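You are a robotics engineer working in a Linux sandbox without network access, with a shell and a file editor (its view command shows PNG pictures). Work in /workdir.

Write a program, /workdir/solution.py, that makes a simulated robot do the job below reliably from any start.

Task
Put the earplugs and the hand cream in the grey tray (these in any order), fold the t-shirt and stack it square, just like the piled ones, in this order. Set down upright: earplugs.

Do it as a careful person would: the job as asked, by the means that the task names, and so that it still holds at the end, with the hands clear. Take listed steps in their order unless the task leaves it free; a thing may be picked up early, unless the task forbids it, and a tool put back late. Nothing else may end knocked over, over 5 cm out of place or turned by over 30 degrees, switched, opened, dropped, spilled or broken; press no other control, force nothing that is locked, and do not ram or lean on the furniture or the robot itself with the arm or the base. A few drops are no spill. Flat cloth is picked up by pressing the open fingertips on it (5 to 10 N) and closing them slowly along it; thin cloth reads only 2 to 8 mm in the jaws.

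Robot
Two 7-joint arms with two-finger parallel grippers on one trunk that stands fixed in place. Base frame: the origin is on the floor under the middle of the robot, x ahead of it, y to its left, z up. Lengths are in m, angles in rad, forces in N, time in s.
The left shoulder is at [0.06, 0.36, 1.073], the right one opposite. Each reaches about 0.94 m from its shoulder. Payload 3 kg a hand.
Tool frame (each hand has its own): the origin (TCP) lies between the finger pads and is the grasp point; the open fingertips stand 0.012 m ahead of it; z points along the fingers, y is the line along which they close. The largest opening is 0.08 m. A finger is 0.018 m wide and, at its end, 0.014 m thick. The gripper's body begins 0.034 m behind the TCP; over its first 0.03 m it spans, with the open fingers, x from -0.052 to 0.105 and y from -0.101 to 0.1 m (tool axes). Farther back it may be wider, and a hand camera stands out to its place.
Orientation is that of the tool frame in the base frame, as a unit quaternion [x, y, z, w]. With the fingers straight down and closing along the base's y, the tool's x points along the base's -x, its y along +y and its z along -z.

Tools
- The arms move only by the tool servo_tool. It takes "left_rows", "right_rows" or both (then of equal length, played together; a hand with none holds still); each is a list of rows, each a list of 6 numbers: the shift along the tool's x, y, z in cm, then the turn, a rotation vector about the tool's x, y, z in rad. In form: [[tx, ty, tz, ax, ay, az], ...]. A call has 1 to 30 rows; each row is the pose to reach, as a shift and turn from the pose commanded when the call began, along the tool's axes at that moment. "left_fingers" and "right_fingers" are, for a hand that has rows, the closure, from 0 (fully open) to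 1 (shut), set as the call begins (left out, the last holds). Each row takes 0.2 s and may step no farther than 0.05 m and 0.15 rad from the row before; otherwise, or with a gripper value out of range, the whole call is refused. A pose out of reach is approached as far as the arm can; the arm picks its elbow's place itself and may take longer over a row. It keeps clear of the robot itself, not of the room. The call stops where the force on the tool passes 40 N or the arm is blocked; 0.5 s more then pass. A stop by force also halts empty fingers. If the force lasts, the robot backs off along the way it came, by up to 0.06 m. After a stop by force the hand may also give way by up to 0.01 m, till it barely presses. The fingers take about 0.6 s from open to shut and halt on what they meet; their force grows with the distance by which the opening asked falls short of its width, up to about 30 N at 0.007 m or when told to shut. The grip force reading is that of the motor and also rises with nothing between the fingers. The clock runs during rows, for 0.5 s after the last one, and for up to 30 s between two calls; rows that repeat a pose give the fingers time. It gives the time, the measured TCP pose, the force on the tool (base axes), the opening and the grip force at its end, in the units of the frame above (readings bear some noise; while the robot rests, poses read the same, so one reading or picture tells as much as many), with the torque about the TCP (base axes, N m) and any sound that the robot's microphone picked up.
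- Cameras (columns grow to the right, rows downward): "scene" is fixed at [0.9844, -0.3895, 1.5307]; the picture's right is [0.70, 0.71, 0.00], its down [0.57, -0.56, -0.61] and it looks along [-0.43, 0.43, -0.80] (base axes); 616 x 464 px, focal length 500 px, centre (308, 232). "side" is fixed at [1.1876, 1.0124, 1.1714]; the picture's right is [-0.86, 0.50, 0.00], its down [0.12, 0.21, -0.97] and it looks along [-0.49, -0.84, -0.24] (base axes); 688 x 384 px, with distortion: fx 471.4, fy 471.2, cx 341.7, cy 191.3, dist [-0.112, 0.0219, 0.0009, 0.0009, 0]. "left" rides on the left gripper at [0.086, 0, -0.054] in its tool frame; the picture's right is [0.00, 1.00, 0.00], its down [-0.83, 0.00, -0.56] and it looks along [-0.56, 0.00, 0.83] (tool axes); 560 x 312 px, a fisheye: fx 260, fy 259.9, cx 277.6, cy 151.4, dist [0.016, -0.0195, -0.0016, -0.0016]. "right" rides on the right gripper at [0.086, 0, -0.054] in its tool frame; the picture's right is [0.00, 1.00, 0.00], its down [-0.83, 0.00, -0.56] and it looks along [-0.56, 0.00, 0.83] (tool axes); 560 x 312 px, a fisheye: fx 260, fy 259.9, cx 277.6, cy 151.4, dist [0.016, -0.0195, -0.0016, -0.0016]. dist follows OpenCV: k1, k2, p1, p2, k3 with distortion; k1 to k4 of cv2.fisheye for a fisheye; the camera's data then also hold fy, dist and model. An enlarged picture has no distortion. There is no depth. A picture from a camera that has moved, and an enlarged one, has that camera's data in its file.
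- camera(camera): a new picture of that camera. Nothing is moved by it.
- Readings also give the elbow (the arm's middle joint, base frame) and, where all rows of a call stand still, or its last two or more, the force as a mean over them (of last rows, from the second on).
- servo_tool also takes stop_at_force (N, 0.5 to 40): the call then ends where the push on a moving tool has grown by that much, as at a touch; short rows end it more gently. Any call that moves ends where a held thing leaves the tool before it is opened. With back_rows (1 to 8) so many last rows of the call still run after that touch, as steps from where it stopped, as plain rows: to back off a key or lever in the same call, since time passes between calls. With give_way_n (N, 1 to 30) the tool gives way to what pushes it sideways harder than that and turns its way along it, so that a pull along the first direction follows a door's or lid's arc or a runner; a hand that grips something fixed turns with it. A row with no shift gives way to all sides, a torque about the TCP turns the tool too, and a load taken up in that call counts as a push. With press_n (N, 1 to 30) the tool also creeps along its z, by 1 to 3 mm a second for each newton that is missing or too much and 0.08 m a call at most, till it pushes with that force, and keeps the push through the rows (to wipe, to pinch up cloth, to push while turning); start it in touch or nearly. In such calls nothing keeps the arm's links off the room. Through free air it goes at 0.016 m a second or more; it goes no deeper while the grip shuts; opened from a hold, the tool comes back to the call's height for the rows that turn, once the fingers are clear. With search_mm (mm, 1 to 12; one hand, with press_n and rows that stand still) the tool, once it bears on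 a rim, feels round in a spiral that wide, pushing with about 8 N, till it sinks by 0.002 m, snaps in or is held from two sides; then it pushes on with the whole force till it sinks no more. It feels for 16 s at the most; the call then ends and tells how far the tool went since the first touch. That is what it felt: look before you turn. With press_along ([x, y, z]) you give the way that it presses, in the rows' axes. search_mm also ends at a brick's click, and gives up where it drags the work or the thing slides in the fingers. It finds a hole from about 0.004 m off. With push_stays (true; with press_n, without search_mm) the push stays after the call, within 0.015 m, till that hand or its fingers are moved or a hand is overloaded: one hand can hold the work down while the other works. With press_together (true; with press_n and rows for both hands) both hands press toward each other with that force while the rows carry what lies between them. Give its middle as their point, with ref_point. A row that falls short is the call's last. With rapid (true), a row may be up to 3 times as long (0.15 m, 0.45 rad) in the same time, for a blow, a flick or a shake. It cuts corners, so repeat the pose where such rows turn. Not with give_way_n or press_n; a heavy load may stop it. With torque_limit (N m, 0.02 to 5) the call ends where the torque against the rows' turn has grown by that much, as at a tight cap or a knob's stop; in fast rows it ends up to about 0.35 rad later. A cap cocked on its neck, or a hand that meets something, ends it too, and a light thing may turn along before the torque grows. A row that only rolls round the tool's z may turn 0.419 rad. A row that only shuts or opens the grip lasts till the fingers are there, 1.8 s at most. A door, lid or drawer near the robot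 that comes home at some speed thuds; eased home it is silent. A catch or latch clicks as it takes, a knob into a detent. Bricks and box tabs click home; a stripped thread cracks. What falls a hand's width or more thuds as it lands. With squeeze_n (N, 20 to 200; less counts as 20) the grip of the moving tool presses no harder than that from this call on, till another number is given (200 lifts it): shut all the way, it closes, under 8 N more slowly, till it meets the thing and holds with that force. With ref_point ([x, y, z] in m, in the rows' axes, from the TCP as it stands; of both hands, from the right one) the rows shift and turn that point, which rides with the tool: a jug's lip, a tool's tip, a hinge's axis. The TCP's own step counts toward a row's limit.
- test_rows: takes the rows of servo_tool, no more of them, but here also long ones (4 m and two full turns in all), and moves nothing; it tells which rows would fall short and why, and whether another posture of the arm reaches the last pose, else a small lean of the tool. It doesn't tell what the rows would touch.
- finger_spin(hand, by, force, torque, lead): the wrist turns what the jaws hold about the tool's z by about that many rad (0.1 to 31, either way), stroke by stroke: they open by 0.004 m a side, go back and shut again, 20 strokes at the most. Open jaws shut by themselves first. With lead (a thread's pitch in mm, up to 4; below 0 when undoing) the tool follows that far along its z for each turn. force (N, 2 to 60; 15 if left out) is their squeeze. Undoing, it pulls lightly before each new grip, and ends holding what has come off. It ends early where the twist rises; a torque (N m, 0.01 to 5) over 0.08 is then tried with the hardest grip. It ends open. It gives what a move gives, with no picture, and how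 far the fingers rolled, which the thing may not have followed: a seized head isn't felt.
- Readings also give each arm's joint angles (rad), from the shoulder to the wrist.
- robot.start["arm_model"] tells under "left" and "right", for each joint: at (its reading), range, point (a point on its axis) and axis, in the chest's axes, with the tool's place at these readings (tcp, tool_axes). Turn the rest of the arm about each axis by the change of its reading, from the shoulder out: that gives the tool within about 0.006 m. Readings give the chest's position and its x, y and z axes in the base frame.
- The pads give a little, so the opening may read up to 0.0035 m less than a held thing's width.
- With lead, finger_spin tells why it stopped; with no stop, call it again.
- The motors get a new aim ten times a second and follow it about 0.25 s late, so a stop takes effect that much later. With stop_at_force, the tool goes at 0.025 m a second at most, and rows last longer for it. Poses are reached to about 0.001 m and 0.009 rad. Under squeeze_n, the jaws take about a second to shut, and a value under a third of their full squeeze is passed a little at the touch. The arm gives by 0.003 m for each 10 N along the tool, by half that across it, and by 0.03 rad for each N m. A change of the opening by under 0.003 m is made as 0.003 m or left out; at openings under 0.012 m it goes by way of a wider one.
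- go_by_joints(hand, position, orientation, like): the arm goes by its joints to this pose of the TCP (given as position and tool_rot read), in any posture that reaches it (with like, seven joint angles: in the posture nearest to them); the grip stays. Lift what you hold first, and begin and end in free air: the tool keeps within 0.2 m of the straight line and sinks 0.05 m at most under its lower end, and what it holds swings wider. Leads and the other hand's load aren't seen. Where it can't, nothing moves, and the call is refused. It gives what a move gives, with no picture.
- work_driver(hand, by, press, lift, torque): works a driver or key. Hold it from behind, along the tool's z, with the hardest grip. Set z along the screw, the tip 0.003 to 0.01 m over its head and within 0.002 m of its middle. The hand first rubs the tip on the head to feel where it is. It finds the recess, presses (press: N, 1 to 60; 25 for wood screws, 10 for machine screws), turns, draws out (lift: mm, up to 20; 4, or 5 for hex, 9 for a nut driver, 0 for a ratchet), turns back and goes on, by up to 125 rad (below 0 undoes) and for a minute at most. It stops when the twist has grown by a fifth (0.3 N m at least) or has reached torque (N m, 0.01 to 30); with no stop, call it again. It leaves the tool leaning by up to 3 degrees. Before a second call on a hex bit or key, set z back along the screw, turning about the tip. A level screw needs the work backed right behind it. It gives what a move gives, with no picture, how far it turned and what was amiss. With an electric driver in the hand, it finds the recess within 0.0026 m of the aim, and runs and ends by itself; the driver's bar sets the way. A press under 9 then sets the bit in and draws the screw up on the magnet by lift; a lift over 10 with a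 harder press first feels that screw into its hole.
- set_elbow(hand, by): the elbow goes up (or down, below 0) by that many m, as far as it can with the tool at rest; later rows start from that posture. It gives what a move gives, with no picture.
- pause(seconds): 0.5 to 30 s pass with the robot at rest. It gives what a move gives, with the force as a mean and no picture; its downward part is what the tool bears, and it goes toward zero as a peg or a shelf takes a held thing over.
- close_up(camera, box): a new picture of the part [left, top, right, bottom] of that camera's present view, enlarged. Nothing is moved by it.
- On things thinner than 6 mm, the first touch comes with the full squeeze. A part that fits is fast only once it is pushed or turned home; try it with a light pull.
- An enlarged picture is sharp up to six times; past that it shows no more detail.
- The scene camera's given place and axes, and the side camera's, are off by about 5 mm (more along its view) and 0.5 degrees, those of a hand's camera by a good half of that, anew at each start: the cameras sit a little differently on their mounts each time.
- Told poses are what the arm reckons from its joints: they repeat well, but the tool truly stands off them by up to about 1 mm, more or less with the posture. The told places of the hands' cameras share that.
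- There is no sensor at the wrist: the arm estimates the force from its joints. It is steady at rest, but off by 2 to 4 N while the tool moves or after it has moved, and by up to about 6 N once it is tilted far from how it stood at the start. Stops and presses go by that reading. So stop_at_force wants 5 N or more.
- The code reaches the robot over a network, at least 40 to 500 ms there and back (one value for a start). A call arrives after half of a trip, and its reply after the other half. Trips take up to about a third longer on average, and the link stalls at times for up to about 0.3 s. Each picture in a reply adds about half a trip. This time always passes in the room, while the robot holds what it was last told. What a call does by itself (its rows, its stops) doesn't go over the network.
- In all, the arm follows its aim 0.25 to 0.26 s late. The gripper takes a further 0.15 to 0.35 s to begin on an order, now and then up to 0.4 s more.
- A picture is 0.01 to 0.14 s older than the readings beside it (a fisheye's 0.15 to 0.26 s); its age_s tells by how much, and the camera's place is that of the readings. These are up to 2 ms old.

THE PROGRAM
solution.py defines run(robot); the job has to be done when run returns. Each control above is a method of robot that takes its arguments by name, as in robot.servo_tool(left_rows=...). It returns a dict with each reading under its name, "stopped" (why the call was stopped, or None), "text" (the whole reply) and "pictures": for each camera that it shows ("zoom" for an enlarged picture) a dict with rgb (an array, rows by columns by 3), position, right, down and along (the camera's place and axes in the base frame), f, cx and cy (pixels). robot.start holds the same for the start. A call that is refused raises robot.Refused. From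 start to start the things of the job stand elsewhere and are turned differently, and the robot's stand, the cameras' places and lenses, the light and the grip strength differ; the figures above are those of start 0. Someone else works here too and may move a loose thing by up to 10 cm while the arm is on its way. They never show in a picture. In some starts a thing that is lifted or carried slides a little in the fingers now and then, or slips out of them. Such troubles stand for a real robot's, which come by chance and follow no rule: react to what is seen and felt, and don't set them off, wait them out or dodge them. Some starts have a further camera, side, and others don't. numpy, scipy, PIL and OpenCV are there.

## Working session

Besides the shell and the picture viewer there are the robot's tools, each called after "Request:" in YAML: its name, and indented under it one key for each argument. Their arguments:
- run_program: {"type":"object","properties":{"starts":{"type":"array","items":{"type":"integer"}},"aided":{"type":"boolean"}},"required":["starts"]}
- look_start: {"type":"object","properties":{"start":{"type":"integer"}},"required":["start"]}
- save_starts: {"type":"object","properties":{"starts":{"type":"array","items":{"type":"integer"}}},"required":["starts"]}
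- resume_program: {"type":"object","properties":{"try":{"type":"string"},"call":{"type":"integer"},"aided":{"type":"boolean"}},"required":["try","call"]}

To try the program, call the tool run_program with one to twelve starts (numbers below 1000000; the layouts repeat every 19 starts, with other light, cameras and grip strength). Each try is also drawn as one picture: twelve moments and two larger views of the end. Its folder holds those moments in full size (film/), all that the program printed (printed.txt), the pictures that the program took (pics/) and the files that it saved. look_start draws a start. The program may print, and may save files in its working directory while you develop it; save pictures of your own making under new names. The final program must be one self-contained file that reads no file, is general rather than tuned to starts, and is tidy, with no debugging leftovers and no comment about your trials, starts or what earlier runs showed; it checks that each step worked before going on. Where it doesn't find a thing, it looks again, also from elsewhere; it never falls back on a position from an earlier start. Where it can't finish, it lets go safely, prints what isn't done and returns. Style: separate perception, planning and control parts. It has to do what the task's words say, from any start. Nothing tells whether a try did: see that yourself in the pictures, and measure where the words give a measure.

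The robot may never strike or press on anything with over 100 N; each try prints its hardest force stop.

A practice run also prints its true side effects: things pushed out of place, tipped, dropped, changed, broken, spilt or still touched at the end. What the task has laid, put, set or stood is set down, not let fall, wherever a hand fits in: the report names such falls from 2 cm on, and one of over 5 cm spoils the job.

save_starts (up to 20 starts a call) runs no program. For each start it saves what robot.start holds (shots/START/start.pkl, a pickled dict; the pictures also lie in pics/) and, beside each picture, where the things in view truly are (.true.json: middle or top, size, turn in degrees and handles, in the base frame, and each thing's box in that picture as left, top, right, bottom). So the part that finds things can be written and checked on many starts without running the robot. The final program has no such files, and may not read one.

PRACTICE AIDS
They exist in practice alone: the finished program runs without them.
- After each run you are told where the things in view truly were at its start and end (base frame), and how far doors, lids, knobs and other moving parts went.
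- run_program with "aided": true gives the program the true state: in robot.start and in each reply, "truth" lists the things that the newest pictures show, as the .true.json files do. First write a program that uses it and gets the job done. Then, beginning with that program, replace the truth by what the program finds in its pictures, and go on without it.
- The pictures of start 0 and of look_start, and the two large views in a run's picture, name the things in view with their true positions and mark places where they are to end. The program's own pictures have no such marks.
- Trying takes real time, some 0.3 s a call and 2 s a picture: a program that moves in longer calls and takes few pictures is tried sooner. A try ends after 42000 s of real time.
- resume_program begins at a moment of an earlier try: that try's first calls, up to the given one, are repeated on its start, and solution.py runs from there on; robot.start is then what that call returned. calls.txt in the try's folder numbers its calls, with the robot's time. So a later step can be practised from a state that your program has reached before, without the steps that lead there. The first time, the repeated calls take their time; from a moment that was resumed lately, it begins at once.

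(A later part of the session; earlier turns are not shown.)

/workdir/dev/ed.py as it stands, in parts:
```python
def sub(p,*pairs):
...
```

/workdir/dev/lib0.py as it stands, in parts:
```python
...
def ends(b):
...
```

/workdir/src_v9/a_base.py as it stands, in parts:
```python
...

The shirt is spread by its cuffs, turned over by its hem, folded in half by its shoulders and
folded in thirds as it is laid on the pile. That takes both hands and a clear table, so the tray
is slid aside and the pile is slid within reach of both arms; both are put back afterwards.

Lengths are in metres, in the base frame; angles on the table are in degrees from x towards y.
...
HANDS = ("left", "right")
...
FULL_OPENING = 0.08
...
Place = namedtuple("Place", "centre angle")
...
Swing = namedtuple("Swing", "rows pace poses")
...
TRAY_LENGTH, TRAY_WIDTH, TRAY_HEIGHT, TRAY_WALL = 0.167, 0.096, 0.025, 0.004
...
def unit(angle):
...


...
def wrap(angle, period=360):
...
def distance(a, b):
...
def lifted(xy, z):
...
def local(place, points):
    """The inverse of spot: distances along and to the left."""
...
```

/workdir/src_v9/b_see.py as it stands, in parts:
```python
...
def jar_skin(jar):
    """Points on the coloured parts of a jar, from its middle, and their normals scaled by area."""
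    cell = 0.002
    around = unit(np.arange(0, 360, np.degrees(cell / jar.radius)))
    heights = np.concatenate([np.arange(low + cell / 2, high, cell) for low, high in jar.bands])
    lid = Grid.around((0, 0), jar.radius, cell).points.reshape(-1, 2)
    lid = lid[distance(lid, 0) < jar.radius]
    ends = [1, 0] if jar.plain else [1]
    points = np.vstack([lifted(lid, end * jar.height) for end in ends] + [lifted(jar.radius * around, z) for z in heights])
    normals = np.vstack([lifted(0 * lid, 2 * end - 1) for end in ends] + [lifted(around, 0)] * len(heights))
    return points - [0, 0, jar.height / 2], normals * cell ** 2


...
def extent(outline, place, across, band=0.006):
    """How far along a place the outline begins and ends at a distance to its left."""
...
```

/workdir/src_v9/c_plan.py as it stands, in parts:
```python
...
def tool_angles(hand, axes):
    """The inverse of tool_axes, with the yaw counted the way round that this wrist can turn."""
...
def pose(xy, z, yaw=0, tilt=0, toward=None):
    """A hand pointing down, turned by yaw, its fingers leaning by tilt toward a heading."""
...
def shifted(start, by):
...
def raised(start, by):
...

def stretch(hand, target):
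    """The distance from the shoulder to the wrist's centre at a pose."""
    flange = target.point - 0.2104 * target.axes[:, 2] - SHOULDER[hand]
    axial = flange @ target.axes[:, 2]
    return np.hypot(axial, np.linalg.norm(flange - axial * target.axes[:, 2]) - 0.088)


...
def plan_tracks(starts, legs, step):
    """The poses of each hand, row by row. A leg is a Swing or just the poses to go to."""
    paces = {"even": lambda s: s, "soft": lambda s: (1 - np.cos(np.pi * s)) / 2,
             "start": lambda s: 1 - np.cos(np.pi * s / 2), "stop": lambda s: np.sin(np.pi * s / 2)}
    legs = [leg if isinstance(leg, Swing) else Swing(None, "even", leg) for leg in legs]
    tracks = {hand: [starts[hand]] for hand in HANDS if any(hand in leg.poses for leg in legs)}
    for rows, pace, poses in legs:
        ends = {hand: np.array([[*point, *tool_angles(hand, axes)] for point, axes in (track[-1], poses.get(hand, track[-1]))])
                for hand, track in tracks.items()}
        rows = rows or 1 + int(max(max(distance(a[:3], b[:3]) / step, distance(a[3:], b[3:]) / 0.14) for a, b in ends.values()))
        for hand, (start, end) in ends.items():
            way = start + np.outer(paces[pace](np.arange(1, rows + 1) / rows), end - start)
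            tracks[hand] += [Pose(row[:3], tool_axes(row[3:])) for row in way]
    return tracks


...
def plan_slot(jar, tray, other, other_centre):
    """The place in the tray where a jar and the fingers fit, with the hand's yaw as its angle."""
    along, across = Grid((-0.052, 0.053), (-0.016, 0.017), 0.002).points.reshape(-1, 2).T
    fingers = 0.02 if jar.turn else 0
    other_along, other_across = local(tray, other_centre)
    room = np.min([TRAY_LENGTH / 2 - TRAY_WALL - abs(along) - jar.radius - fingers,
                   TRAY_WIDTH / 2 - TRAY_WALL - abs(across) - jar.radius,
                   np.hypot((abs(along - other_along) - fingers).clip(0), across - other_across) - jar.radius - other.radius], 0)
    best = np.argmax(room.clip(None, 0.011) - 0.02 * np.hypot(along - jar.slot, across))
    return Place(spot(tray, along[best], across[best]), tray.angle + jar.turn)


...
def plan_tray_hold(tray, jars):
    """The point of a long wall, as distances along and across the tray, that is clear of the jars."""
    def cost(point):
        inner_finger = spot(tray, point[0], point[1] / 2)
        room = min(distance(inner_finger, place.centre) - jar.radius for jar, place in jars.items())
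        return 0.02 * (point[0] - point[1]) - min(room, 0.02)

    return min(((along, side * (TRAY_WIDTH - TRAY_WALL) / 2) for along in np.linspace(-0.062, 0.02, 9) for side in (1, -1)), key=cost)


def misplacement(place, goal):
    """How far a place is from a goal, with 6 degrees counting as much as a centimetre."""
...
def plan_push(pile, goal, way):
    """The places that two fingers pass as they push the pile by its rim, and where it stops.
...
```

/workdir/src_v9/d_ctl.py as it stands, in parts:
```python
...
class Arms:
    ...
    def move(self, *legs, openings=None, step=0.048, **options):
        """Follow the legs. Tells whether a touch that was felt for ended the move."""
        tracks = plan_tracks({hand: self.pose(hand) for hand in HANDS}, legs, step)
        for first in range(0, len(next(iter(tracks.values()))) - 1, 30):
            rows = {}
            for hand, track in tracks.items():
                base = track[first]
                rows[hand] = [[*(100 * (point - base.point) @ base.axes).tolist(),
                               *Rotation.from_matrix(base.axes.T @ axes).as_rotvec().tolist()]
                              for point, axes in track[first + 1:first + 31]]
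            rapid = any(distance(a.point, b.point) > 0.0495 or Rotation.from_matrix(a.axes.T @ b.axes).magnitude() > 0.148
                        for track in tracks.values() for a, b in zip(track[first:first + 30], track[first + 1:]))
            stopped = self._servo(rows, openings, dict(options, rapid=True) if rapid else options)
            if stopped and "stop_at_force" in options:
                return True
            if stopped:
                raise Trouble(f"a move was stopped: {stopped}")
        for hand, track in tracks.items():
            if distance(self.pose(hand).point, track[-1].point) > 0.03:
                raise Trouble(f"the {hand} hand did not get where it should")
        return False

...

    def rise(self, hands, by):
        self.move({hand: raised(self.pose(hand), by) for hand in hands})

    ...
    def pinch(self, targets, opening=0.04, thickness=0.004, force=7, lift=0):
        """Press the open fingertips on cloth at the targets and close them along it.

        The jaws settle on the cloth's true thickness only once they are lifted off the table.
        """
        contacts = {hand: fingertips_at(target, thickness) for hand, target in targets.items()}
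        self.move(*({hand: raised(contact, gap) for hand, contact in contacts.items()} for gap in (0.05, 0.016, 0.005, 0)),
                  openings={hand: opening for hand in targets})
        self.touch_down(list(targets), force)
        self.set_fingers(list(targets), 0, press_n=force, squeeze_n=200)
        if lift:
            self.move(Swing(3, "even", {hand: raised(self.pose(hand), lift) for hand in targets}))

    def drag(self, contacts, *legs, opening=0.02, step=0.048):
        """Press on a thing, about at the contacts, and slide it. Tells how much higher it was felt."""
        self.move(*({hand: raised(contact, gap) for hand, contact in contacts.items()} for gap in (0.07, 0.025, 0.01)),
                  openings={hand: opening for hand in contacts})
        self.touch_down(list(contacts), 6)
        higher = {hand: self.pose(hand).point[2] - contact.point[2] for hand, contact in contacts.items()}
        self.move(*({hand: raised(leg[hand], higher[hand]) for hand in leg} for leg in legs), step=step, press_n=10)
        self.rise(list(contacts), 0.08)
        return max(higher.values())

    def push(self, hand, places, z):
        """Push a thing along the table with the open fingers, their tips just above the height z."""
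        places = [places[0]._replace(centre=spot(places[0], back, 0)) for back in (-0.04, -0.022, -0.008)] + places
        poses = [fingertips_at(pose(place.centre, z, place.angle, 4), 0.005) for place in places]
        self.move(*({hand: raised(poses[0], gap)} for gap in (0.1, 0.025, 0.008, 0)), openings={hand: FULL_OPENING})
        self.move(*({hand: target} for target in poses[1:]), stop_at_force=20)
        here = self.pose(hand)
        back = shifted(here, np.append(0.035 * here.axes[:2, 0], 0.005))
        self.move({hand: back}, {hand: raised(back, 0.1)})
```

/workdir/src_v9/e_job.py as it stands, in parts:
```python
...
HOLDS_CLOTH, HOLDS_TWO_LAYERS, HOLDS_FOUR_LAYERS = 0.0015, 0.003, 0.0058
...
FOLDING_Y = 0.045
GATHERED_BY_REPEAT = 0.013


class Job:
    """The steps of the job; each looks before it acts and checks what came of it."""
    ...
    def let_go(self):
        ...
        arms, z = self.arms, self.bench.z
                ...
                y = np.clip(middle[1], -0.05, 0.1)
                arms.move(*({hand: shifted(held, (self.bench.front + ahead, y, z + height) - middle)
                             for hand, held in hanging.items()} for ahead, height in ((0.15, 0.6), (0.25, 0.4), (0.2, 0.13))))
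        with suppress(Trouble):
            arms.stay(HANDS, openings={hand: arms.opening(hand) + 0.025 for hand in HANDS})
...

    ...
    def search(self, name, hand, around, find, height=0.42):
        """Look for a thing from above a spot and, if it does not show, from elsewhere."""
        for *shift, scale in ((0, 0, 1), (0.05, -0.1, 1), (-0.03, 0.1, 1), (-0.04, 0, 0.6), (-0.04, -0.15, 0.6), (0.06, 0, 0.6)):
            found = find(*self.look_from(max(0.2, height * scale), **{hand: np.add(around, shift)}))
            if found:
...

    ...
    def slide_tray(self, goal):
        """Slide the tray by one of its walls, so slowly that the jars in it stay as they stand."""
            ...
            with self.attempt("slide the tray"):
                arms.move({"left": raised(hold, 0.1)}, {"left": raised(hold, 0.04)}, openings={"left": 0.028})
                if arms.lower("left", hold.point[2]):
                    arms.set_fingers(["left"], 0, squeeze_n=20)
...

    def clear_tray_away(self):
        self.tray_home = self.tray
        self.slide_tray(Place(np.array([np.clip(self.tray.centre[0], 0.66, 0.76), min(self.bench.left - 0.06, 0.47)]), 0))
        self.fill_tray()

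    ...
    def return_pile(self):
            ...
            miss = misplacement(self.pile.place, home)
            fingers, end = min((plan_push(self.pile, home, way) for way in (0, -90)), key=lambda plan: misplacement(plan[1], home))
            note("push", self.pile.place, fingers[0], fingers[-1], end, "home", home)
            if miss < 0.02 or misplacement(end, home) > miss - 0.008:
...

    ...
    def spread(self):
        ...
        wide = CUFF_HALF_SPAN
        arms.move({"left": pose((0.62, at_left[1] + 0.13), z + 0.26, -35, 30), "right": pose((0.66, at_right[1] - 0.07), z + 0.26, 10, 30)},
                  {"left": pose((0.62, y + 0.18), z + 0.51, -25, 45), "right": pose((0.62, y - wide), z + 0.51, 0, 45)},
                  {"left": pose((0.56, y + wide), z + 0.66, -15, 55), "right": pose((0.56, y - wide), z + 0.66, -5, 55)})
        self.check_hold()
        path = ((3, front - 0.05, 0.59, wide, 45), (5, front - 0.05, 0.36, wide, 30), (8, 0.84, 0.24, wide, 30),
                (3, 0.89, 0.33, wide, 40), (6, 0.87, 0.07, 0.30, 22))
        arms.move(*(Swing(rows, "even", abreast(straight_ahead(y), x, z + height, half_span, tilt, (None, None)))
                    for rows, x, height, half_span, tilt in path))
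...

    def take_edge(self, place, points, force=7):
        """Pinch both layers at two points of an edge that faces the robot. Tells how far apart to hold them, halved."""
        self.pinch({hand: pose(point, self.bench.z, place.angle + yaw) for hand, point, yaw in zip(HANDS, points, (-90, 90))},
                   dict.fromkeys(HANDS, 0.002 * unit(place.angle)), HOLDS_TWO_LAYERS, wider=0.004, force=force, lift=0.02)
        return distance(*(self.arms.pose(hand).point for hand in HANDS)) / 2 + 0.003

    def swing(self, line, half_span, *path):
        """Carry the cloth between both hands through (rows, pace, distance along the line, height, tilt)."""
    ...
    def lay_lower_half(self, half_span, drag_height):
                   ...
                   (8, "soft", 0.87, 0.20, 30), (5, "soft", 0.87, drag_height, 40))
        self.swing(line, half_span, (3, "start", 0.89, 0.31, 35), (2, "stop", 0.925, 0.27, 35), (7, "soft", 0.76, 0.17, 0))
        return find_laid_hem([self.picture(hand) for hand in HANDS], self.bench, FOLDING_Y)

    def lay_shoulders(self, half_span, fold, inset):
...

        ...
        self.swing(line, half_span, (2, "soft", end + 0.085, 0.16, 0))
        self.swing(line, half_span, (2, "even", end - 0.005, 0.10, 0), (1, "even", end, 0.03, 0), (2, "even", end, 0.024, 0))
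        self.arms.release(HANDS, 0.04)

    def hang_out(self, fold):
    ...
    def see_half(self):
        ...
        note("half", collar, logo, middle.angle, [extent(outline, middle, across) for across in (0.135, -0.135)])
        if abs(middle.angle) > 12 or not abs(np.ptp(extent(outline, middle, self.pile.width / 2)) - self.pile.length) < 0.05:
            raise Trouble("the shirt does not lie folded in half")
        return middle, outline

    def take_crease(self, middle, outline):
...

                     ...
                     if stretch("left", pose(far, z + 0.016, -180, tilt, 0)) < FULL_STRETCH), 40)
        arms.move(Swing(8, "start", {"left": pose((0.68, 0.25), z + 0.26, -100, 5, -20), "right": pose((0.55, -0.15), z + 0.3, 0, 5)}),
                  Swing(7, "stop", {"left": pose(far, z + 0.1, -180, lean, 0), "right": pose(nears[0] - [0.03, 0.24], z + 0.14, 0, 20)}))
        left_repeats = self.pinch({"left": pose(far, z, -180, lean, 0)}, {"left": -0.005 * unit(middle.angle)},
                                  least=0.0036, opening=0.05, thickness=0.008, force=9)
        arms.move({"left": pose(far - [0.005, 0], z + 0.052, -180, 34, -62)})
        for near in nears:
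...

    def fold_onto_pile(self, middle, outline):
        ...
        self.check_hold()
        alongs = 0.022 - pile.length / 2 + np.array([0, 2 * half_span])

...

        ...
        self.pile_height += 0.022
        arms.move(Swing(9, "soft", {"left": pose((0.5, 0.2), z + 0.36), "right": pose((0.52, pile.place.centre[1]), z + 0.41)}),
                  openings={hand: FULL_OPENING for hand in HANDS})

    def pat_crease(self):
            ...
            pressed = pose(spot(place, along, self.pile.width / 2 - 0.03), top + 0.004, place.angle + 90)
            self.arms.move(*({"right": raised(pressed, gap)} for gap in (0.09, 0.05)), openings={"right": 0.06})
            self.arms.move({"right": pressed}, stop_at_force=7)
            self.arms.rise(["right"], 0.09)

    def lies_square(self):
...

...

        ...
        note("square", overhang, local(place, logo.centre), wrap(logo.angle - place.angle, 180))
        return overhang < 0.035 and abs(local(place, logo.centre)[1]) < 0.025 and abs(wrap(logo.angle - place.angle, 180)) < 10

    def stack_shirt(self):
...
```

```bash
cd /workdir && cat > /tmp/e1.py <<'EOF'
exec(open('/workdir/dev/ed.py').read())
sub('a_base.py',
("""The shirt is spread by its cuffs, turned over by its hem, folded in half by its shoulders and
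folded in thirds as it is laid on the pile. That takes both hands and a clear table, so the tray
is slid aside and the pile is slid within reach of both arms; both are put back afterwards.
""",
"""The shirt is spread by its cuffs, turned over by its hem, folded in half by its shoulders, smoothed
over the table's edge and folded in thirds as it is laid on the pile. That takes both hands and a
clear table, so the tray is slid aside and the pile is slid within reach of both arms; both are put
back afterwards.
"""))
sub('b_see.py',
("""    points = np.vstack([lifted(lid, end * jar.height) for end in ends] + [lifted(jar.radius * around, z) for z in heights])
""",
"""    rings = [lifted(jar.radius * around, z) for z in heights]
    points = np.vstack([lifted(lid, end * jar.height) for end in ends] + rings)
"""))
sub('c_plan.py',
("""        ends = {hand: np.array([[*point, *tool_angles(hand, axes)] for point, axes in (track[-1], poses.get(hand, track[-1]))])
                for hand, track in tracks.items()}
        rows = rows or 1 + int(max(max(distance(a[:3], b[:3]) / step, distance(a[3:], b[3:]) / 0.14) for a, b in ends.values()))
""",
"""        ends = {hand: np.array([[*point, *tool_angles(hand, axes)]
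                                for point, axes in (track[-1], poses.get(hand, track[-1]))])
                for hand, track in tracks.items()}
        rows = rows or 1 + int(max(max(distance(a[:3], b[:3]) / step, distance(a[3:], b[3:]) / 0.14)
                                   for a, b in ends.values()))
"""),
("""    room = np.min([TRAY_LENGTH / 2 - TRAY_WALL - abs(along) - jar.radius - fingers,
                   TRAY_WIDTH / 2 - TRAY_WALL - abs(across) - jar.radius,
                   np.hypot((abs(along - other_along) - fingers).clip(0), across - other_across) - jar.radius - other.radius], 0)
""",
"""    apart = np.hypot((abs(along - other_along) - fingers).clip(0), across - other_across)
    room = np.min([TRAY_LENGTH / 2 - TRAY_WALL - abs(along) - jar.radius - fingers,
                   TRAY_WIDTH / 2 - TRAY_WALL - abs(across) - jar.radius,
                   apart - jar.radius - other.radius], 0)
"""),
("""    return min(((along, side * (TRAY_WIDTH - TRAY_WALL) / 2) for along in np.linspace(-0.062, 0.02, 9) for side in (1, -1)), key=cost)
""",
"""    wall = (TRAY_WIDTH - TRAY_WALL) / 2
    return min(((along, across) for along in np.linspace(-0.062, 0.02, 9) for across in (wall, -wall)), key=cost)
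"""))
sub('d_ctl.py',
("""            rapid = any(distance(a.point, b.point) > 0.0495 or Rotation.from_matrix(a.axes.T @ b.axes).magnitude() > 0.148
                        for track in tracks.values() for a, b in zip(track[first:first + 30], track[first + 1:]))
""",
"""            rapid = any(distance(a.point, b.point) > 0.0495 or turn_between(a, b).magnitude() > 0.148
                        for track in tracks.values() for a, b in zip(track[first:first + 30], track[first + 1:]))
"""),
("""                rows[hand] = [[*(100 * (point - base.point) @ base.axes).tolist(),
                               *Rotation.from_matrix(base.axes.T @ axes).as_rotvec().tolist()]
                              for point, axes in track[first + 1:first + 31]]
""",
"""                rows[hand] = [[*(100 * (target.point - base.point) @ base.axes).tolist(),
                               *turn_between(base, target).as_rotvec().tolist()]
                              for target in track[first + 1:first + 31]]
"""),
("""        self.move(*({hand: raised(contact, gap) for hand, contact in contacts.items()} for gap in (0.05, 0.016, 0.005, 0)),
                  openings={hand: opening for hand in targets})
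""",
"""        self.approach(contacts, (0.05, 0.016, 0.005, 0), opening)
"""),
("""        self.move(*({hand: raised(contact, gap) for hand, contact in contacts.items()} for gap in (0.07, 0.025, 0.01)),
                  openings={hand: opening for hand in contacts})
""",
"""        self.approach(contacts, (0.07, 0.025, 0.01), opening)
"""),
("""        self.move(*({hand: raised(poses[0], gap)} for gap in (0.1, 0.025, 0.008, 0)), openings={hand: FULL_OPENING})
""",
"""        self.approach({hand: poses[0]}, (0.1, 0.025, 0.008, 0), FULL_OPENING)
"""),
("""    def rise(self, hands, by):
""",
"""    def approach(self, targets, gaps, opening):
        \"\"\"Come down on the targets from above, through these heights over them.\"\"\"
        self.move(*({hand: raised(target, gap) for hand, target in targets.items()} for gap in gaps),
                  openings=dict.fromkeys(targets, opening))

    def rise(self, hands, by):
"""))
sub('c_plan.py',
("""def stretch(hand, target):
""",
"""def turn_between(start, end):
    return Rotation.from_matrix(start.axes.T @ end.axes)


def stretch(hand, target):
"""))
sub('e_job.py',
("""                arms.move(*({hand: shifted(held, (self.bench.front + ahead, y, z + height) - middle)
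                             for hand, held in hanging.items()} for ahead, height in ((0.15, 0.6), (0.25, 0.4), (0.2, 0.13))))
""",
"""                way = np.array([(0.15, 0, 0.6), (0.25, 0, 0.4), (0.2, 0, 0.13)]) + (self.bench.front, y, z)
                arms.move(*({hand: shifted(held, point - middle) for hand, held in hanging.items()} for point in way))
"""),
("""        for *shift, scale in ((0, 0, 1), (0.05, -0.1, 1), (-0.03, 0.1, 1), (-0.04, 0, 0.6), (-0.04, -0.15, 0.6), (0.06, 0, 0.6)):
""",
"""        for *shift, scale in SEARCH_VIEWS:
"""),
("""GATHERED_BY_REPEAT = 0.013
""",
"""GATHERED_BY_REPEAT = 0.013
# Where to look from in turn: shifts along x and y, and the share of the first height.
SEARCH_VIEWS = ((0, 0, 1), (0.05, -0.1, 1), (-0.03, 0.1, 1), (-0.04, 0, 0.6), (-0.04, -0.15, 0.6), (0.06, 0, 0.6))
"""),
("""        self.slide_tray(Place(np.array([np.clip(self.tray.centre[0], 0.66, 0.76), min(self.bench.left - 0.06, 0.47)]), 0))
""",
"""        aside = np.array([np.clip(self.tray.centre[0], 0.66, 0.76), min(self.bench.left - 0.06, 0.47)])
        self.slide_tray(Place(aside, 0))
"""),
("""                arms.move({"left": raised(hold, 0.1)}, {"left": raised(hold, 0.04)}, openings={"left": 0.028})
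""",
"""                arms.approach({"left": hold}, (0.1, 0.04), 0.028)
"""),
("""            fingers, end = min((plan_push(self.pile, home, way) for way in (0, -90)), key=lambda plan: misplacement(plan[1], home))
""",
"""            plans = [plan_push(self.pile, home, way) for way in (0, -90)]
            fingers, end = min(plans, key=lambda plan: misplacement(plan[1], home))
"""),
("""        arms.move({"left": pose((0.62, at_left[1] + 0.13), z + 0.26, -35, 30), "right": pose((0.66, at_right[1] - 0.07), z + 0.26, 10, 30)},
                  {"left": pose((0.62, y + 0.18), z + 0.51, -25, 45), "right": pose((0.62, y - wide), z + 0.51, 0, 45)},
                  {"left": pose((0.56, y + wide), z + 0.66, -15, 55), "right": pose((0.56, y - wide), z + 0.66, -5, 55)})
""",
"""        arms.move({"left": pose((0.62, at_left[1] + 0.13), z + 0.26, -35, 30),
                   "right": pose((0.66, at_right[1] - 0.07), z + 0.26, 10, 30)},
                  {"left": pose((0.62, y + 0.18), z + 0.51, -25, 45),
                   "right": pose((0.62, y - wide), z + 0.51, 0, 45)},
                  {"left": pose((0.56, y + wide), z + 0.66, -15, 55),
                   "right": pose((0.56, y - wide), z + 0.66, -5, 55)})
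"""),
("""        \"\"\"Pinch both layers at two points of an edge that faces the robot. Tells how far apart to hold them, halved.\"\"\"
        self.pinch({hand: pose(point, self.bench.z, place.angle + yaw) for hand, point, yaw in zip(HANDS, points, (-90, 90))},
                   dict.fromkeys(HANDS, 0.002 * unit(place.angle)), HOLDS_TWO_LAYERS, wider=0.004, force=force, lift=0.02)
""",
"""        \"\"\"Pinch both layers at two points of an edge that faces the robot. Tells the half span that keeps it taut.\"\"\"
        targets = {hand: pose(point, self.bench.z, place.angle + yaw)
                   for hand, point, yaw in zip(HANDS, points, (-90, 90))}
        deeper = dict.fromkeys(HANDS, 0.002 * unit(place.angle))
        self.pinch(targets, deeper, HOLDS_TWO_LAYERS, wider=0.004, force=force, lift=0.02)
"""),
("""        self.swing(line, half_span, (3, "start", 0.89, 0.31, 35), (2, "stop", 0.925, 0.27, 35), (7, "soft", 0.76, 0.17, 0))
""",
"""        self.swing(line, half_span, (3, "start", 0.89, 0.31, 35), (2, "stop", 0.925, 0.27, 35),
                   (7, "soft", 0.76, 0.17, 0))
"""),
("""        self.swing(line, half_span, (2, "even", end - 0.005, 0.10, 0), (1, "even", end, 0.03, 0), (2, "even", end, 0.024, 0))
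""",
"""        self.swing(line, half_span, (2, "even", end - 0.005, 0.10, 0), (1, "even", end, 0.03, 0),
                   (2, "even", end, 0.024, 0))
"""),
("""        if abs(middle.angle) > 12 or not abs(np.ptp(extent(outline, middle, self.pile.width / 2)) - self.pile.length) < 0.05:
""",
"""        length = np.ptp(extent(outline, middle, self.pile.width / 2))
        if abs(middle.angle) > 12 or not abs(length - self.pile.length) < 0.05:
"""),
("""        arms.move(Swing(8, "start", {"left": pose((0.68, 0.25), z + 0.26, -100, 5, -20), "right": pose((0.55, -0.15), z + 0.3, 0, 5)}),
                  Swing(7, "stop", {"left": pose(far, z + 0.1, -180, lean, 0), "right": pose(nears[0] - [0.03, 0.24], z + 0.14, 0, 20)}))
""",
"""        arms.move(Swing(8, "start", {"left": pose((0.68, 0.25), z + 0.26, -100, 5, -20),
                                     "right": pose((0.55, -0.15), z + 0.3, 0, 5)}),
                  Swing(7, "stop", {"left": pose(far, z + 0.1, -180, lean, 0),
                                    "right": pose(nears[0] - [0.03, 0.24], z + 0.14, 0, 20)}))
"""),
("""        arms.move(Swing(9, "soft", {"left": pose((0.5, 0.2), z + 0.36), "right": pose((0.52, pile.place.centre[1]), z + 0.41)}),
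                  openings={hand: FULL_OPENING for hand in HANDS})
""",
"""        clear = {"left": pose((0.5, 0.2), z + 0.36), "right": pose((0.52, pile.place.centre[1]), z + 0.41)}
        arms.move(Swing(9, "soft", clear), openings=dict.fromkeys(HANDS, FULL_OPENING))
"""),
("""            self.arms.move(*({"right": raised(pressed, gap)} for gap in (0.09, 0.05)), openings={"right": 0.06})
""",
"""            self.arms.approach({"right": pressed}, (0.09, 0.05), 0.06)
"""),
("""        return overhang < 0.035 and abs(local(place, logo.centre)[1]) < 0.025 and abs(wrap(logo.angle - place.angle, 180)) < 10
""",
"""        off_middle, skew = abs(local(place, logo.centre)[1]), abs(wrap(logo.angle - place.angle, 180))
        return overhang < 0.035 and off_middle < 0.025 and skew < 10
"""),
("alongs = 0.022 - pile.length","alongs = 0.025 - pile.length"),
)
EOF
python3 /tmp/e1.py && ./build.sh && awk 'length>120 {print FILENAME":"FNR":"$0}' solution.py; grep -n "note\|open(\|truth" solution.py; cat dev/wrap.py dev/r_full.py
```

```text
1384 solution.py


# ---- DEV WRAPPER
import time as _time, traceback as _tb, sys as _sys, pickle as _pk, base64 as _b64


def LOG(*a):
    with open('log.txt', 'a') as f:
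        print(*a, file=f)


def note(*a):
    with np.printoptions(precision=3, suppress=True, linewidth=200):
        LOG('   #', *[round(x, 4) if isinstance(x, float) else x for x in a])


_print = print
def print(*a, **k):
    _print(*a, **k)
    if 'file' not in k: LOG('   PRINT', *a)


class Spy:
    def __init__(s, robot, n=0):
        s.r, s.start, s.Refused, s.n, s.cpu = robot, robot.start, robot.Refused, n, _time.process_time()

    def __getattr__(s, name):
        def call(**a):
            cpu = _time.process_time() - s.cpu
            rep = getattr(s.r, name)(**a)
            s.n += 1
            fr, who = _sys._getframe(1), []
            while fr and len(who) < 3:
                if fr.f_code.co_name not in ('_servo', '<listcomp>', '<genexpr>', '<lambda>', '<dictcomp>', 'move', 'stay', 'picture', 'look_from', 'run'): who.append(fr.f_code.co_name)
                fr = fr.f_back
            f = lambda v, n=3: ','.join(f'{x:.{n}f}' for x in v)
            o = f"[{s.n}] {'<'.join(who)} {a.get('camera') or len(a.get('left_rows') or a.get('right_rows') or [])} t={rep.get('time_s')} w={_time.time() % 100000:.0f}" + (f' cpu={cpu:.1f}' if cpu > 0.5 else '')
            for h in HANDS:
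                if h + '_rows' in a: o += f" | {h[0]} {f(rep[h + '_position'])} F{f(rep[h + '_ft_force'], 0)} o{rep[h + '_opening'] * 1000:.1f} g{rep[h + '_grip_force']:.0f}" + (' q' + f(rep[h + '_joint angles'], 1) if QLOG else '')
                if a.get('hand') == h: o += f" | {name} {h[0]} {f(rep[h + '_position'])} q{f(rep[h + '_joint angles'], 1)}"
            if rep.get('stopped'): o += ' STOP ' + str(rep['stopped'])[:90]
            if 'camera' in a:
                for t in rep.get('truth') or []:
                    if 'neck' in t: o += f"\n      T hem {f(t['own_corners'][0])} {f(t['own_corners'][1])} cuff {f(t['own_corners'][2])} {f(t['own_corners'][3])} neck {f(t['neck'])} top {t['top_z']} C {' '.join(f(c[:2]) for c in t['corners'])}"
                    elif 'centre' in t and TRUTH and any(k in t['name'] for k in TRUTH): o += f"\n      T {t['name']} {f(t['centre'])} {t.get('yaw')}"
            LOG(o)
            s.cpu = _time.process_time()
            return rep
        return call


def keep(job, tag, **more):
    state = {k: v for k, v in vars(job).items() if k not in ('robot', 'arms')}
    LOG(f'STATE {tag} {job.robot.n} ' + repr(dict(state, **more)).replace('\n', ' ').replace('np.float64', '').replace('array(', 'np.array('))


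def restore(job, state):
    vars(job).update(state)


TRUTH = ('folded',)
QLOG = True
_final_run = run


def run(robot):
    try:
        dev(robot)
    except Exception:
        LOG(_tb.format_exc())
        _print(_tb.format_exc().strip().split("\n")[-1])


def after(name, extra=None):
    inner = getattr(Job, name)
    def outer(job, *a, **k):
        out = inner(job, *a, **k)
        if extra: extra(job)
        keep(job, name, **({'OUT': out} if out is not None and name != 'see_half' else {}))
        return out
    outer.__code__ = outer.__code__.replace(co_name='run')
    setattr(Job, name, outer)


def scene(job): job.robot.camera(camera='scene')
def top(job):
    c = job.pile.place.centre
    job.look_from(0.42, right=(np.clip(c[0] - 0.1, 0.5, 0.66), max(c[1], -0.68)))
def hooks():
    for n in ('survey', 'fill_tray', 'clear_tray_away', 'spread', 'turn_over', 'fold_in_half', 'see_half', 'fetch_pile', 'return_tray', 'return_pile'): after(n)
    after('take_crease'); after('fold_onto_pile'); after('lies_square')
def dev(robot):
    hooks()
    _final_run(Spy(robot))
```

Request:
run_program:
  starts: [200,201,202,203,204,205,206,207,208,209,210,211]

```text
start 200: the program ran to its end; ended at 433 s after 186 calls; force stops 0; side effects: none; picture: runs/071_start200/film.png
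truly, at the start (base frame, m): earplugs middle [0.613, 0.059, 0.763], turned 1.0 degrees; grey tray top [0.754, 0.183, 0.744], turned -96.0 degrees; hand cream middle [0.765, 0.05, 0.755], turned 58.0 degrees; work t-shirt middle [0.79, -0.291, 0.757], its own corners (two of the hem, then the upper outer ends) [[0.758, -0.438, 0.742], [0.78, -0.432, 0.741], [0.596, -0.231, 0.741], [0.687, -0.324, 0.746]], the middle of its top edge [0.854, -0.038, 0.746], 32% lying open; grey tray middle [0.754, 0.183, 0.752], turned -96.0 degrees
truly, at the end (base frame, m): earplugs middle [0.793, 0.176, 0.767], turned -4.0 degrees; grey tray top [0.752, 0.18, 0.744], turned -95.0 degrees; hand cream middle [0.734, 0.18, 0.759], turned 52.0 degrees; work t-shirt middle [0.788, -0.715, 0.791], its own corners (two of the hem, then the upper outer ends) [[0.936, -0.714, 0.781], [0.939, -0.746, 0.781], [0.833, -0.647, 0.789], [0.833, -0.79, 0.78]], the middle of its top edge [0.964, -0.719, 0.781], 27% lying open; grey tray middle [0.752, 0.18, 0.752], turned -95.0 degrees; folded work t-shirt middle [0.808, -0.712, 0.769], turned -93.0 degrees; folded work t-shirt middle [0.814, -0.724, 0.749], turned -96.0 degrees

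start 201: the program ran to its end; ended at 397 s after 191 calls; force stops 0; side effects: none; picture: runs/071_start201/film.png
truly, at the start (base frame, m): earplugs middle [0.61, 0.093, 0.763], turned 175.0 degrees; grey tray top [0.767, 0.256, 0.744], turned -93.0 degrees; hand cream middle [0.782, 0.098, 0.755], turned -66.0 degrees; work t-shirt middle [0.79, -0.241, 0.757], its own corners (two of the hem, then the upper outer ends) [[0.758, -0.388, 0.742], [0.78, -0.382, 0.741], [0.596, -0.181, 0.741], [0.687, -0.274, 0.746]], the middle of its top edge [0.854, 0.012, 0.746], 32% lying open; grey tray middle [0.767, 0.256, 0.752], turned -93.0 degrees
truly, at the end (base frame, m): earplugs middle [0.809, 0.26, 0.767], turned 170.0 degrees; grey tray top [0.766, 0.251, 0.744], turned -93.0 degrees; hand cream middle [0.75, 0.25, 0.759], turned -69.0 degrees; work t-shirt middle [0.817, -0.656, 0.792], its own corners (two of the hem, then the upper outer ends) [[0.978, -0.611, 0.781], [0.964, -0.678, 0.783], [0.852, -0.604, 0.796], [0.823, -0.693, 0.782]], the middle of its top edge [0.982, -0.67, 0.786], 26% lying open; grey tray middle [0.766, 0.251, 0.752], turned -93.0 degrees; folded work t-shirt middle [0.834, -0.652, 0.769], turned -94.0 degrees

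start 202: the program ran to its end; ended at 394 s after 178 calls; force stops 0; side effects: none; picture: runs/071_start202/film.png
truly, at the start (base frame, m): earplugs middle [0.597, 0.07, 0.763], turned -34.0 degrees; grey tray top [0.658, 0.227, 0.744], turned -78.0 degrees; hand cream middle [0.678, 0.067, 0.755], turned 160.0 degrees; work t-shirt middle [0.79, -0.241, 0.757], its own corners (two of the hem, then the upper outer ends) [[0.758, -0.388, 0.742], [0.78, -0.382, 0.741], [0.596, -0.181, 0.741], [0.687, -0.274, 0.746]], the middle of its top edge [0.854, 0.012, 0.746], 32% lying open; grey tray middle [0.658, 0.227, 0.752], turned -78.0 degrees
truly, at the end (base frame, m): earplugs middle [0.697, 0.236, 0.767], turned -37.0 degrees; grey tray top [0.653, 0.226, 0.744], turned -78.0 degrees; hand cream middle [0.635, 0.224, 0.759], turned 127.0 degrees; work t-shirt middle [0.83, -0.653, 0.79], its own corners (two of the hem, then the upper outer ends) [[0.979, -0.637, 0.781], [0.983, -0.692, 0.781], [0.864, -0.594, 0.789], [0.872, -0.704, 0.78]], the middle of its top edge [1.005, -0.653, 0.781], 27% lying open; grey tray middle [0.653, 0.226, 0.752], turned -78.0 degrees; folded work t-shirt middle [0.839, -0.647, 0.769], turned -90.0 degrees

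start 203: the program ran to its end; ended at 392 s after 186 calls; force stops 0; side effects: none; picture: runs/071_start203/film.png
truly, at the start (base frame, m): earplugs middle [0.586, 0.101, 0.763], turned -82.0 degrees; grey tray top [0.814, 0.237, 0.744], turned -72.0 degrees; hand cream middle [0.797, 0.098, 0.755], turned 12.0 degrees; work t-shirt middle [0.79, -0.241, 0.757], its own corners (two of the hem, then the upper outer ends) [[0.758, -0.388, 0.742], [0.78, -0.382, 0.741], [0.596, -0.181, 0.741], [0.687, -0.274, 0.746]], the middle of its top edge [0.854, 0.012, 0.746], 32% lying open; grey tray middle [0.814, 0.237, 0.752], turned -72.0 degrees
truly, at the end (base frame, m): earplugs middle [0.838, 0.251, 0.767], turned -78.0 degrees; grey tray top [0.808, 0.235, 0.744], turned -72.0 degrees; hand cream middle [0.788, 0.228, 0.759], turned 15.0 degrees; work t-shirt middle [0.786, -0.671, 0.791], its own corners (two of the hem, then the upper outer ends) [[0.922, -0.687, 0.781], [0.936, -0.74, 0.781], [0.851, -0.619, 0.789], [0.809, -0.734, 0.78]], the middle of its top edge [0.96, -0.705, 0.781], 27% lying open; grey tray middle [0.808, 0.235, 0.752], turned -72.0 degrees; folded work t-shirt middle [0.805, -0.67, 0.769], turned -103.0 degrees; folded work t-shirt middle [0.808, -0.675, 0.749], turned -106.0 degrees

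start 204: the program ran to its end; ended at 420 s after 197 calls; force stops 0; side effects: none; picture: runs/071_start204/film.png
truly, at the start (base frame, m): earplugs middle [0.6, 0.01, 0.763], turned 109.0 degrees; grey tray top [0.784, 0.215, 0.744], turned -112.0 degrees; hand cream middle [0.687, 0.074, 0.755], turned -47.0 degrees; work t-shirt middle [0.79, -0.291, 0.757], its own corners (two of the hem, then the upper outer ends) [[0.758, -0.438, 0.742], [0.78, -0.432, 0.741], [0.596, -0.231, 0.741], [0.687, -0.324, 0.746]], the middle of its top edge [0.854, -0.038, 0.746], 32% lying open; grey tray middle [0.784, 0.215, 0.752], turned -112.0 degrees
truly, at the end (base frame, m): earplugs middle [0.811, 0.19, 0.767], turned 100.0 degrees; grey tray top [0.777, 0.209, 0.744], turned -112.0 degrees; hand cream middle [0.756, 0.212, 0.759], turned -56.0 degrees; work t-shirt middle [0.794, -0.738, 0.793], its own corners (two of the hem, then the upper outer ends) [[0.949, -0.697, 0.781], [0.952, -0.738, 0.781], [0.818, -0.666, 0.797], [0.805, -0.771, 0.786]], the middle of its top edge [0.949, -0.74, 0.793], 26% lying open; grey tray middle [0.777, 0.209, 0.752], turned -112.0 degrees; folded work t-shirt middle [0.818, -0.734, 0.769], turned -86.0 degrees

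start 205: the program ran to its end; ended at 432 s after 197 calls; force stops 0; side effects: none; picture: runs/071_start205/film.png
truly, at the start (base frame, m): earplugs middle [0.6, 0.183, 0.763], turned -35.0 degrees; grey tray top [0.792, 0.315, 0.744], turned -79.0 degrees; hand cream middle [0.726, 0.167, 0.755], turned 162.0 degrees; work t-shirt middle [0.79, -0.191, 0.757], its own corners (two of the hem, then the upper outer ends) [[0.758, -0.338, 0.742], [0.78, -0.332, 0.741], [0.596, -0.131, 0.741], [0.687, -0.224, 0.746]], the middle of its top edge [0.854, 0.062, 0.746], 32% lying open; grey tray middle [0.792, 0.315, 0.752], turned -79.0 degrees
truly, at the end (base frame, m): earplugs middle [0.833, 0.321, 0.767], turned -39.0 degrees; grey tray top [0.791, 0.312, 0.744], turned -79.0 degrees; hand cream middle [0.773, 0.308, 0.759], turned 162.0 degrees; work t-shirt middle [0.762, -0.603, 0.79], its own corners (two of the hem, then the upper outer ends) [[0.917, -0.589, 0.781], [0.908, -0.608, 0.78], [0.79, -0.53, 0.789], [0.811, -0.666, 0.78]], the middle of its top edge [0.935, -0.587, 0.783], 27% lying open; grey tray middle [0.791, 0.312, 0.752], turned -79.0 degrees; folded work t-shirt middle [0.777, -0.601, 0.769], turned -84.0 degrees; folded work t-shirt middle [0.782, -0.602, 0.749], turned -87.0 degrees
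An attempt to move the hand cream failed: it is no longer where it was.

start 206: the program ran to its end; ended at 369 s after 170 calls; force stops 0; side effects: none; picture: runs/071_start206/film.png
truly, at the start (base frame, m): earplugs middle [0.603, 0.159, 0.763], turned -19.0 degrees; grey tray top [0.76, 0.27, 0.744], turned -86.0 degrees; hand cream middle [0.683, 0.085, 0.755], turned 10.0 degrees; work t-shirt middle [0.79, -0.241, 0.757], its own corners (two of the hem, then the upper outer ends) [[0.758, -0.388, 0.742], [0.78, -0.382, 0.741], [0.596, -0.181, 0.741], [0.687, -0.274, 0.746]], the middle of its top edge [0.854, 0.012, 0.746], 32% lying open; grey tray middle [0.76, 0.27, 0.752], turned -86.0 degrees
truly, at the end (base frame, m): earplugs middle [0.8, 0.277, 0.767], turned -15.0 degrees; grey tray top [0.758, 0.266, 0.744], turned -86.0 degrees; hand cream middle [0.741, 0.263, 0.759], turned 14.0 degrees; work t-shirt middle [0.81, -0.668, 0.791], its own corners (two of the hem, then the upper outer ends) [[0.953, -0.682, 0.781], [0.957, -0.716, 0.78], [0.861, -0.618, 0.794], [0.836, -0.73, 0.784]], the middle of its top edge [0.983, -0.687, 0.781], 27% lying open; grey tray middle [0.758, 0.266, 0.752], turned -86.0 degrees; folded work t-shirt middle [0.821, -0.668, 0.769], turned -97.0 degrees; folded work t-shirt middle [0.825, -0.68, 0.749], turned -100.0 degrees

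start 207: the program ran to its end; ended at 391 s after 199 calls; force stops 0; side effects: none; picture: runs/071_start207/film.png
truly, at the start (base frame, m): earplugs middle [0.635, 0.217, 0.763], turned -117.0 degrees; grey tray top [0.752, 0.375, 0.744], turned -68.0 degrees; hand cream middle [0.735, 0.216, 0.755], turned 11.0 degrees; work t-shirt middle [0.79, -0.141, 0.757], its own corners (two of the hem, then the upper outer ends) [[0.758, -0.288, 0.742], [0.78, -0.282, 0.741], [0.596, -0.081, 0.741], [0.687, -0.174, 0.746]], the middle of its top edge [0.854, 0.112, 0.746], 32% lying open; grey tray middle [0.752, 0.375, 0.752], turned -68.0 degrees
truly, at the end (base frame, m): earplugs middle [0.78, 0.392, 0.767], turned -112.0 degrees; grey tray top [0.746, 0.376, 0.744], turned -68.0 degrees; hand cream middle [0.725, 0.369, 0.759], turned 17.0 degrees; work t-shirt middle [0.766, -0.564, 0.791], its own corners (two of the hem, then the upper outer ends) [[0.887, -0.554, 0.781], [0.901, -0.606, 0.781], [0.832, -0.554, 0.796], [0.785, -0.617, 0.78]], the middle of its top edge [0.948, -0.566, 0.781], 27% lying open; grey tray middle [0.746, 0.376, 0.752], turned -68.0 degrees; folded work t-shirt middle [0.791, -0.561, 0.769], turned -95.0 degrees; folded work t-shirt middle [0.796, -0.575, 0.749], turned -98.0 degrees

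start 208: the program ran to its end; ended at 417 s after 183 calls; force stops 0; side effects: none; picture: runs/071_start208/film.png
truly, at the start (base frame, m): earplugs middle [0.61, 0.075, 0.763], turned -83.0 degrees; grey tray top [0.771, 0.18, 0.744], turned -99.0 degrees; hand cream middle [0.618, -0.027, 0.755], turned 0.0 degrees; work t-shirt middle [0.79, -0.291, 0.757], its own corners (two of the hem, then the upper outer ends) [[0.758, -0.438, 0.742], [0.78, -0.432, 0.741], [0.596, -0.231, 0.741], [0.687, -0.324, 0.746]], the middle of its top edge [0.854, -0.038, 0.746], 32% lying open; grey tray middle [0.771, 0.18, 0.752], turned -99.0 degrees
truly, at the end (base frame, m): earplugs middle [0.813, 0.174, 0.767], turned -78.0 degrees; grey tray top [0.77, 0.177, 0.744], turned -99.0 degrees; hand cream middle [0.751, 0.177, 0.759], turned 5.0 degrees; work t-shirt middle [0.752, -0.715, 0.792], its own corners (two of the hem, then the upper outer ends) [[0.913, -0.723, 0.781], [0.908, -0.757, 0.78], [0.791, -0.649, 0.789], [0.797, -0.769, 0.78]], the middle of its top edge [0.921, -0.72, 0.796], 26% lying open; grey tray middle [0.77, 0.177, 0.752], turned -99.0 degrees; folded work t-shirt middle [0.768, -0.712, 0.769], turned -93.0 degrees; folded work t-shirt middle [0.775, -0.724, 0.749], turned -96.0 degrees

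start 209: the program ran to its end; ended at 476 s after 207 calls; force stops 0; side effects: none; picture: runs/071_start209/film.png
truly, at the start (base frame, m): earplugs middle [0.654, -0.022, 0.763], turned -98.0 degrees; grey tray top [0.703, 0.239, 0.744], turned -80.0 degrees; hand cream middle [0.748, 0.084, 0.755], turned -23.0 degrees; work t-shirt middle [0.79, -0.241, 0.757], its own corners (two of the hem, then the upper outer ends) [[0.758, -0.388, 0.742], [0.78, -0.382, 0.741], [0.596, -0.181, 0.741], [0.687, -0.274, 0.746]], the middle of its top edge [0.854, 0.012, 0.746], 32% lying open; grey tray middle [0.703, 0.239, 0.752], turned -80.0 degrees
truly, at the end (base frame, m): earplugs middle [0.746, 0.243, 0.767], turned -44.0 degrees; grey tray top [0.704, 0.236, 0.744], turned -80.0 degrees; hand cream middle [0.685, 0.233, 0.759], turned -27.0 degrees; work t-shirt middle [0.765, -0.656, 0.792], its own corners (two of the hem, then the upper outer ends) [[0.884, -0.652, 0.781], [0.929, -0.69, 0.782], [0.808, -0.598, 0.796], [0.793, -0.705, 0.78]], the middle of its top edge [0.942, -0.647, 0.781], 27% lying open; grey tray middle [0.704, 0.236, 0.752], turned -80.0 degrees; folded work t-shirt middle [0.779, -0.66, 0.769], turned -89.0 degrees; folded work t-shirt middle [0.785, -0.668, 0.749], turned -92.0 degrees

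start 210: the program ran to its end; ended at 377 s after 190 calls; force stops 0; side effects: none; picture: runs/071_start210/film.png
truly, at the start (base frame, m): earplugs middle [0.695, 0.133, 0.763], turned 73.0 degrees; grey tray top [0.749, 0.291, 0.744], turned -111.0 degrees; hand cream middle [0.826, 0.143, 0.755], turned -92.0 degrees; work t-shirt middle [0.79, -0.191, 0.757], its own corners (two of the hem, then the upper outer ends) [[0.758, -0.338, 0.742], [0.78, -0.332, 0.741], [0.596, -0.131, 0.741], [0.687, -0.224, 0.746]], the middle of its top edge [0.854, 0.062, 0.746], 32% lying open; grey tray middle [0.749, 0.291, 0.752], turned -111.0 degrees
truly, at the end (base frame, m): earplugs middle [0.776, 0.271, 0.767], turned 66.0 degrees; grey tray top [0.738, 0.288, 0.744], turned -111.0 degrees; hand cream middle [0.719, 0.294, 0.759], turned -128.0 degrees; work t-shirt middle [0.836, -0.587, 0.792], its own corners (two of the hem, then the upper outer ends) [[0.968, -0.599, 0.781], [0.977, -0.628, 0.781], [0.872, -0.528, 0.788], [0.895, -0.639, 0.78]], the middle of its top edge [1.012, -0.587, 0.781], 27% lying open; grey tray middle [0.738, 0.288, 0.752], turned -111.0 degrees; folded work t-shirt middle [0.849, -0.585, 0.769], turned -90.0 degrees

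start 211: the program ran to its end; ended at 450 s after 181 calls; force stops 0; side effects: none; picture: runs/071_start211/film.png
truly, at the start (base frame, m): earplugs middle [0.732, 0.127, 0.763], turned -65.0 degrees; grey tray top [0.722, 0.231, 0.744], turned -95.0 degrees; hand cream middle [0.617, -0.009, 0.755], turned -104.0 degrees; work t-shirt middle [0.79, -0.241, 0.757], its own corners (two of the hem, then the upper outer ends) [[0.758, -0.388, 0.742], [0.78, -0.382, 0.741], [0.596, -0.181, 0.741], [0.687, -0.274, 0.746]], the middle of its top edge [0.854, 0.012, 0.746], 32% lying open; grey tray middle [0.722, 0.231, 0.752], turned -95.0 degrees
truly, at the end (base frame, m): earplugs middle [0.763, 0.224, 0.767], turned 6.0 degrees; grey tray top [0.72, 0.226, 0.744], turned -95.0 degrees; hand cream middle [0.702, 0.226, 0.759], turned -110.0 degrees; work t-shirt middle [0.773, -0.671, 0.791], its own corners (two of the hem, then the upper outer ends) [[0.921, -0.646, 0.781], [0.921, -0.686, 0.78], [0.793, -0.607, 0.789], [0.828, -0.727, 0.78]], the middle of its top edge [0.945, -0.649, 0.781], 27% lying open; grey tray middle [0.72, 0.226, 0.752], turned -95.0 degrees; folded work t-shirt middle [0.788, -0.665, 0.769], turned -84.0 degrees; folded work t-shirt middle [0.794, -0.667, 0.749], turned -88.0 degrees
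```

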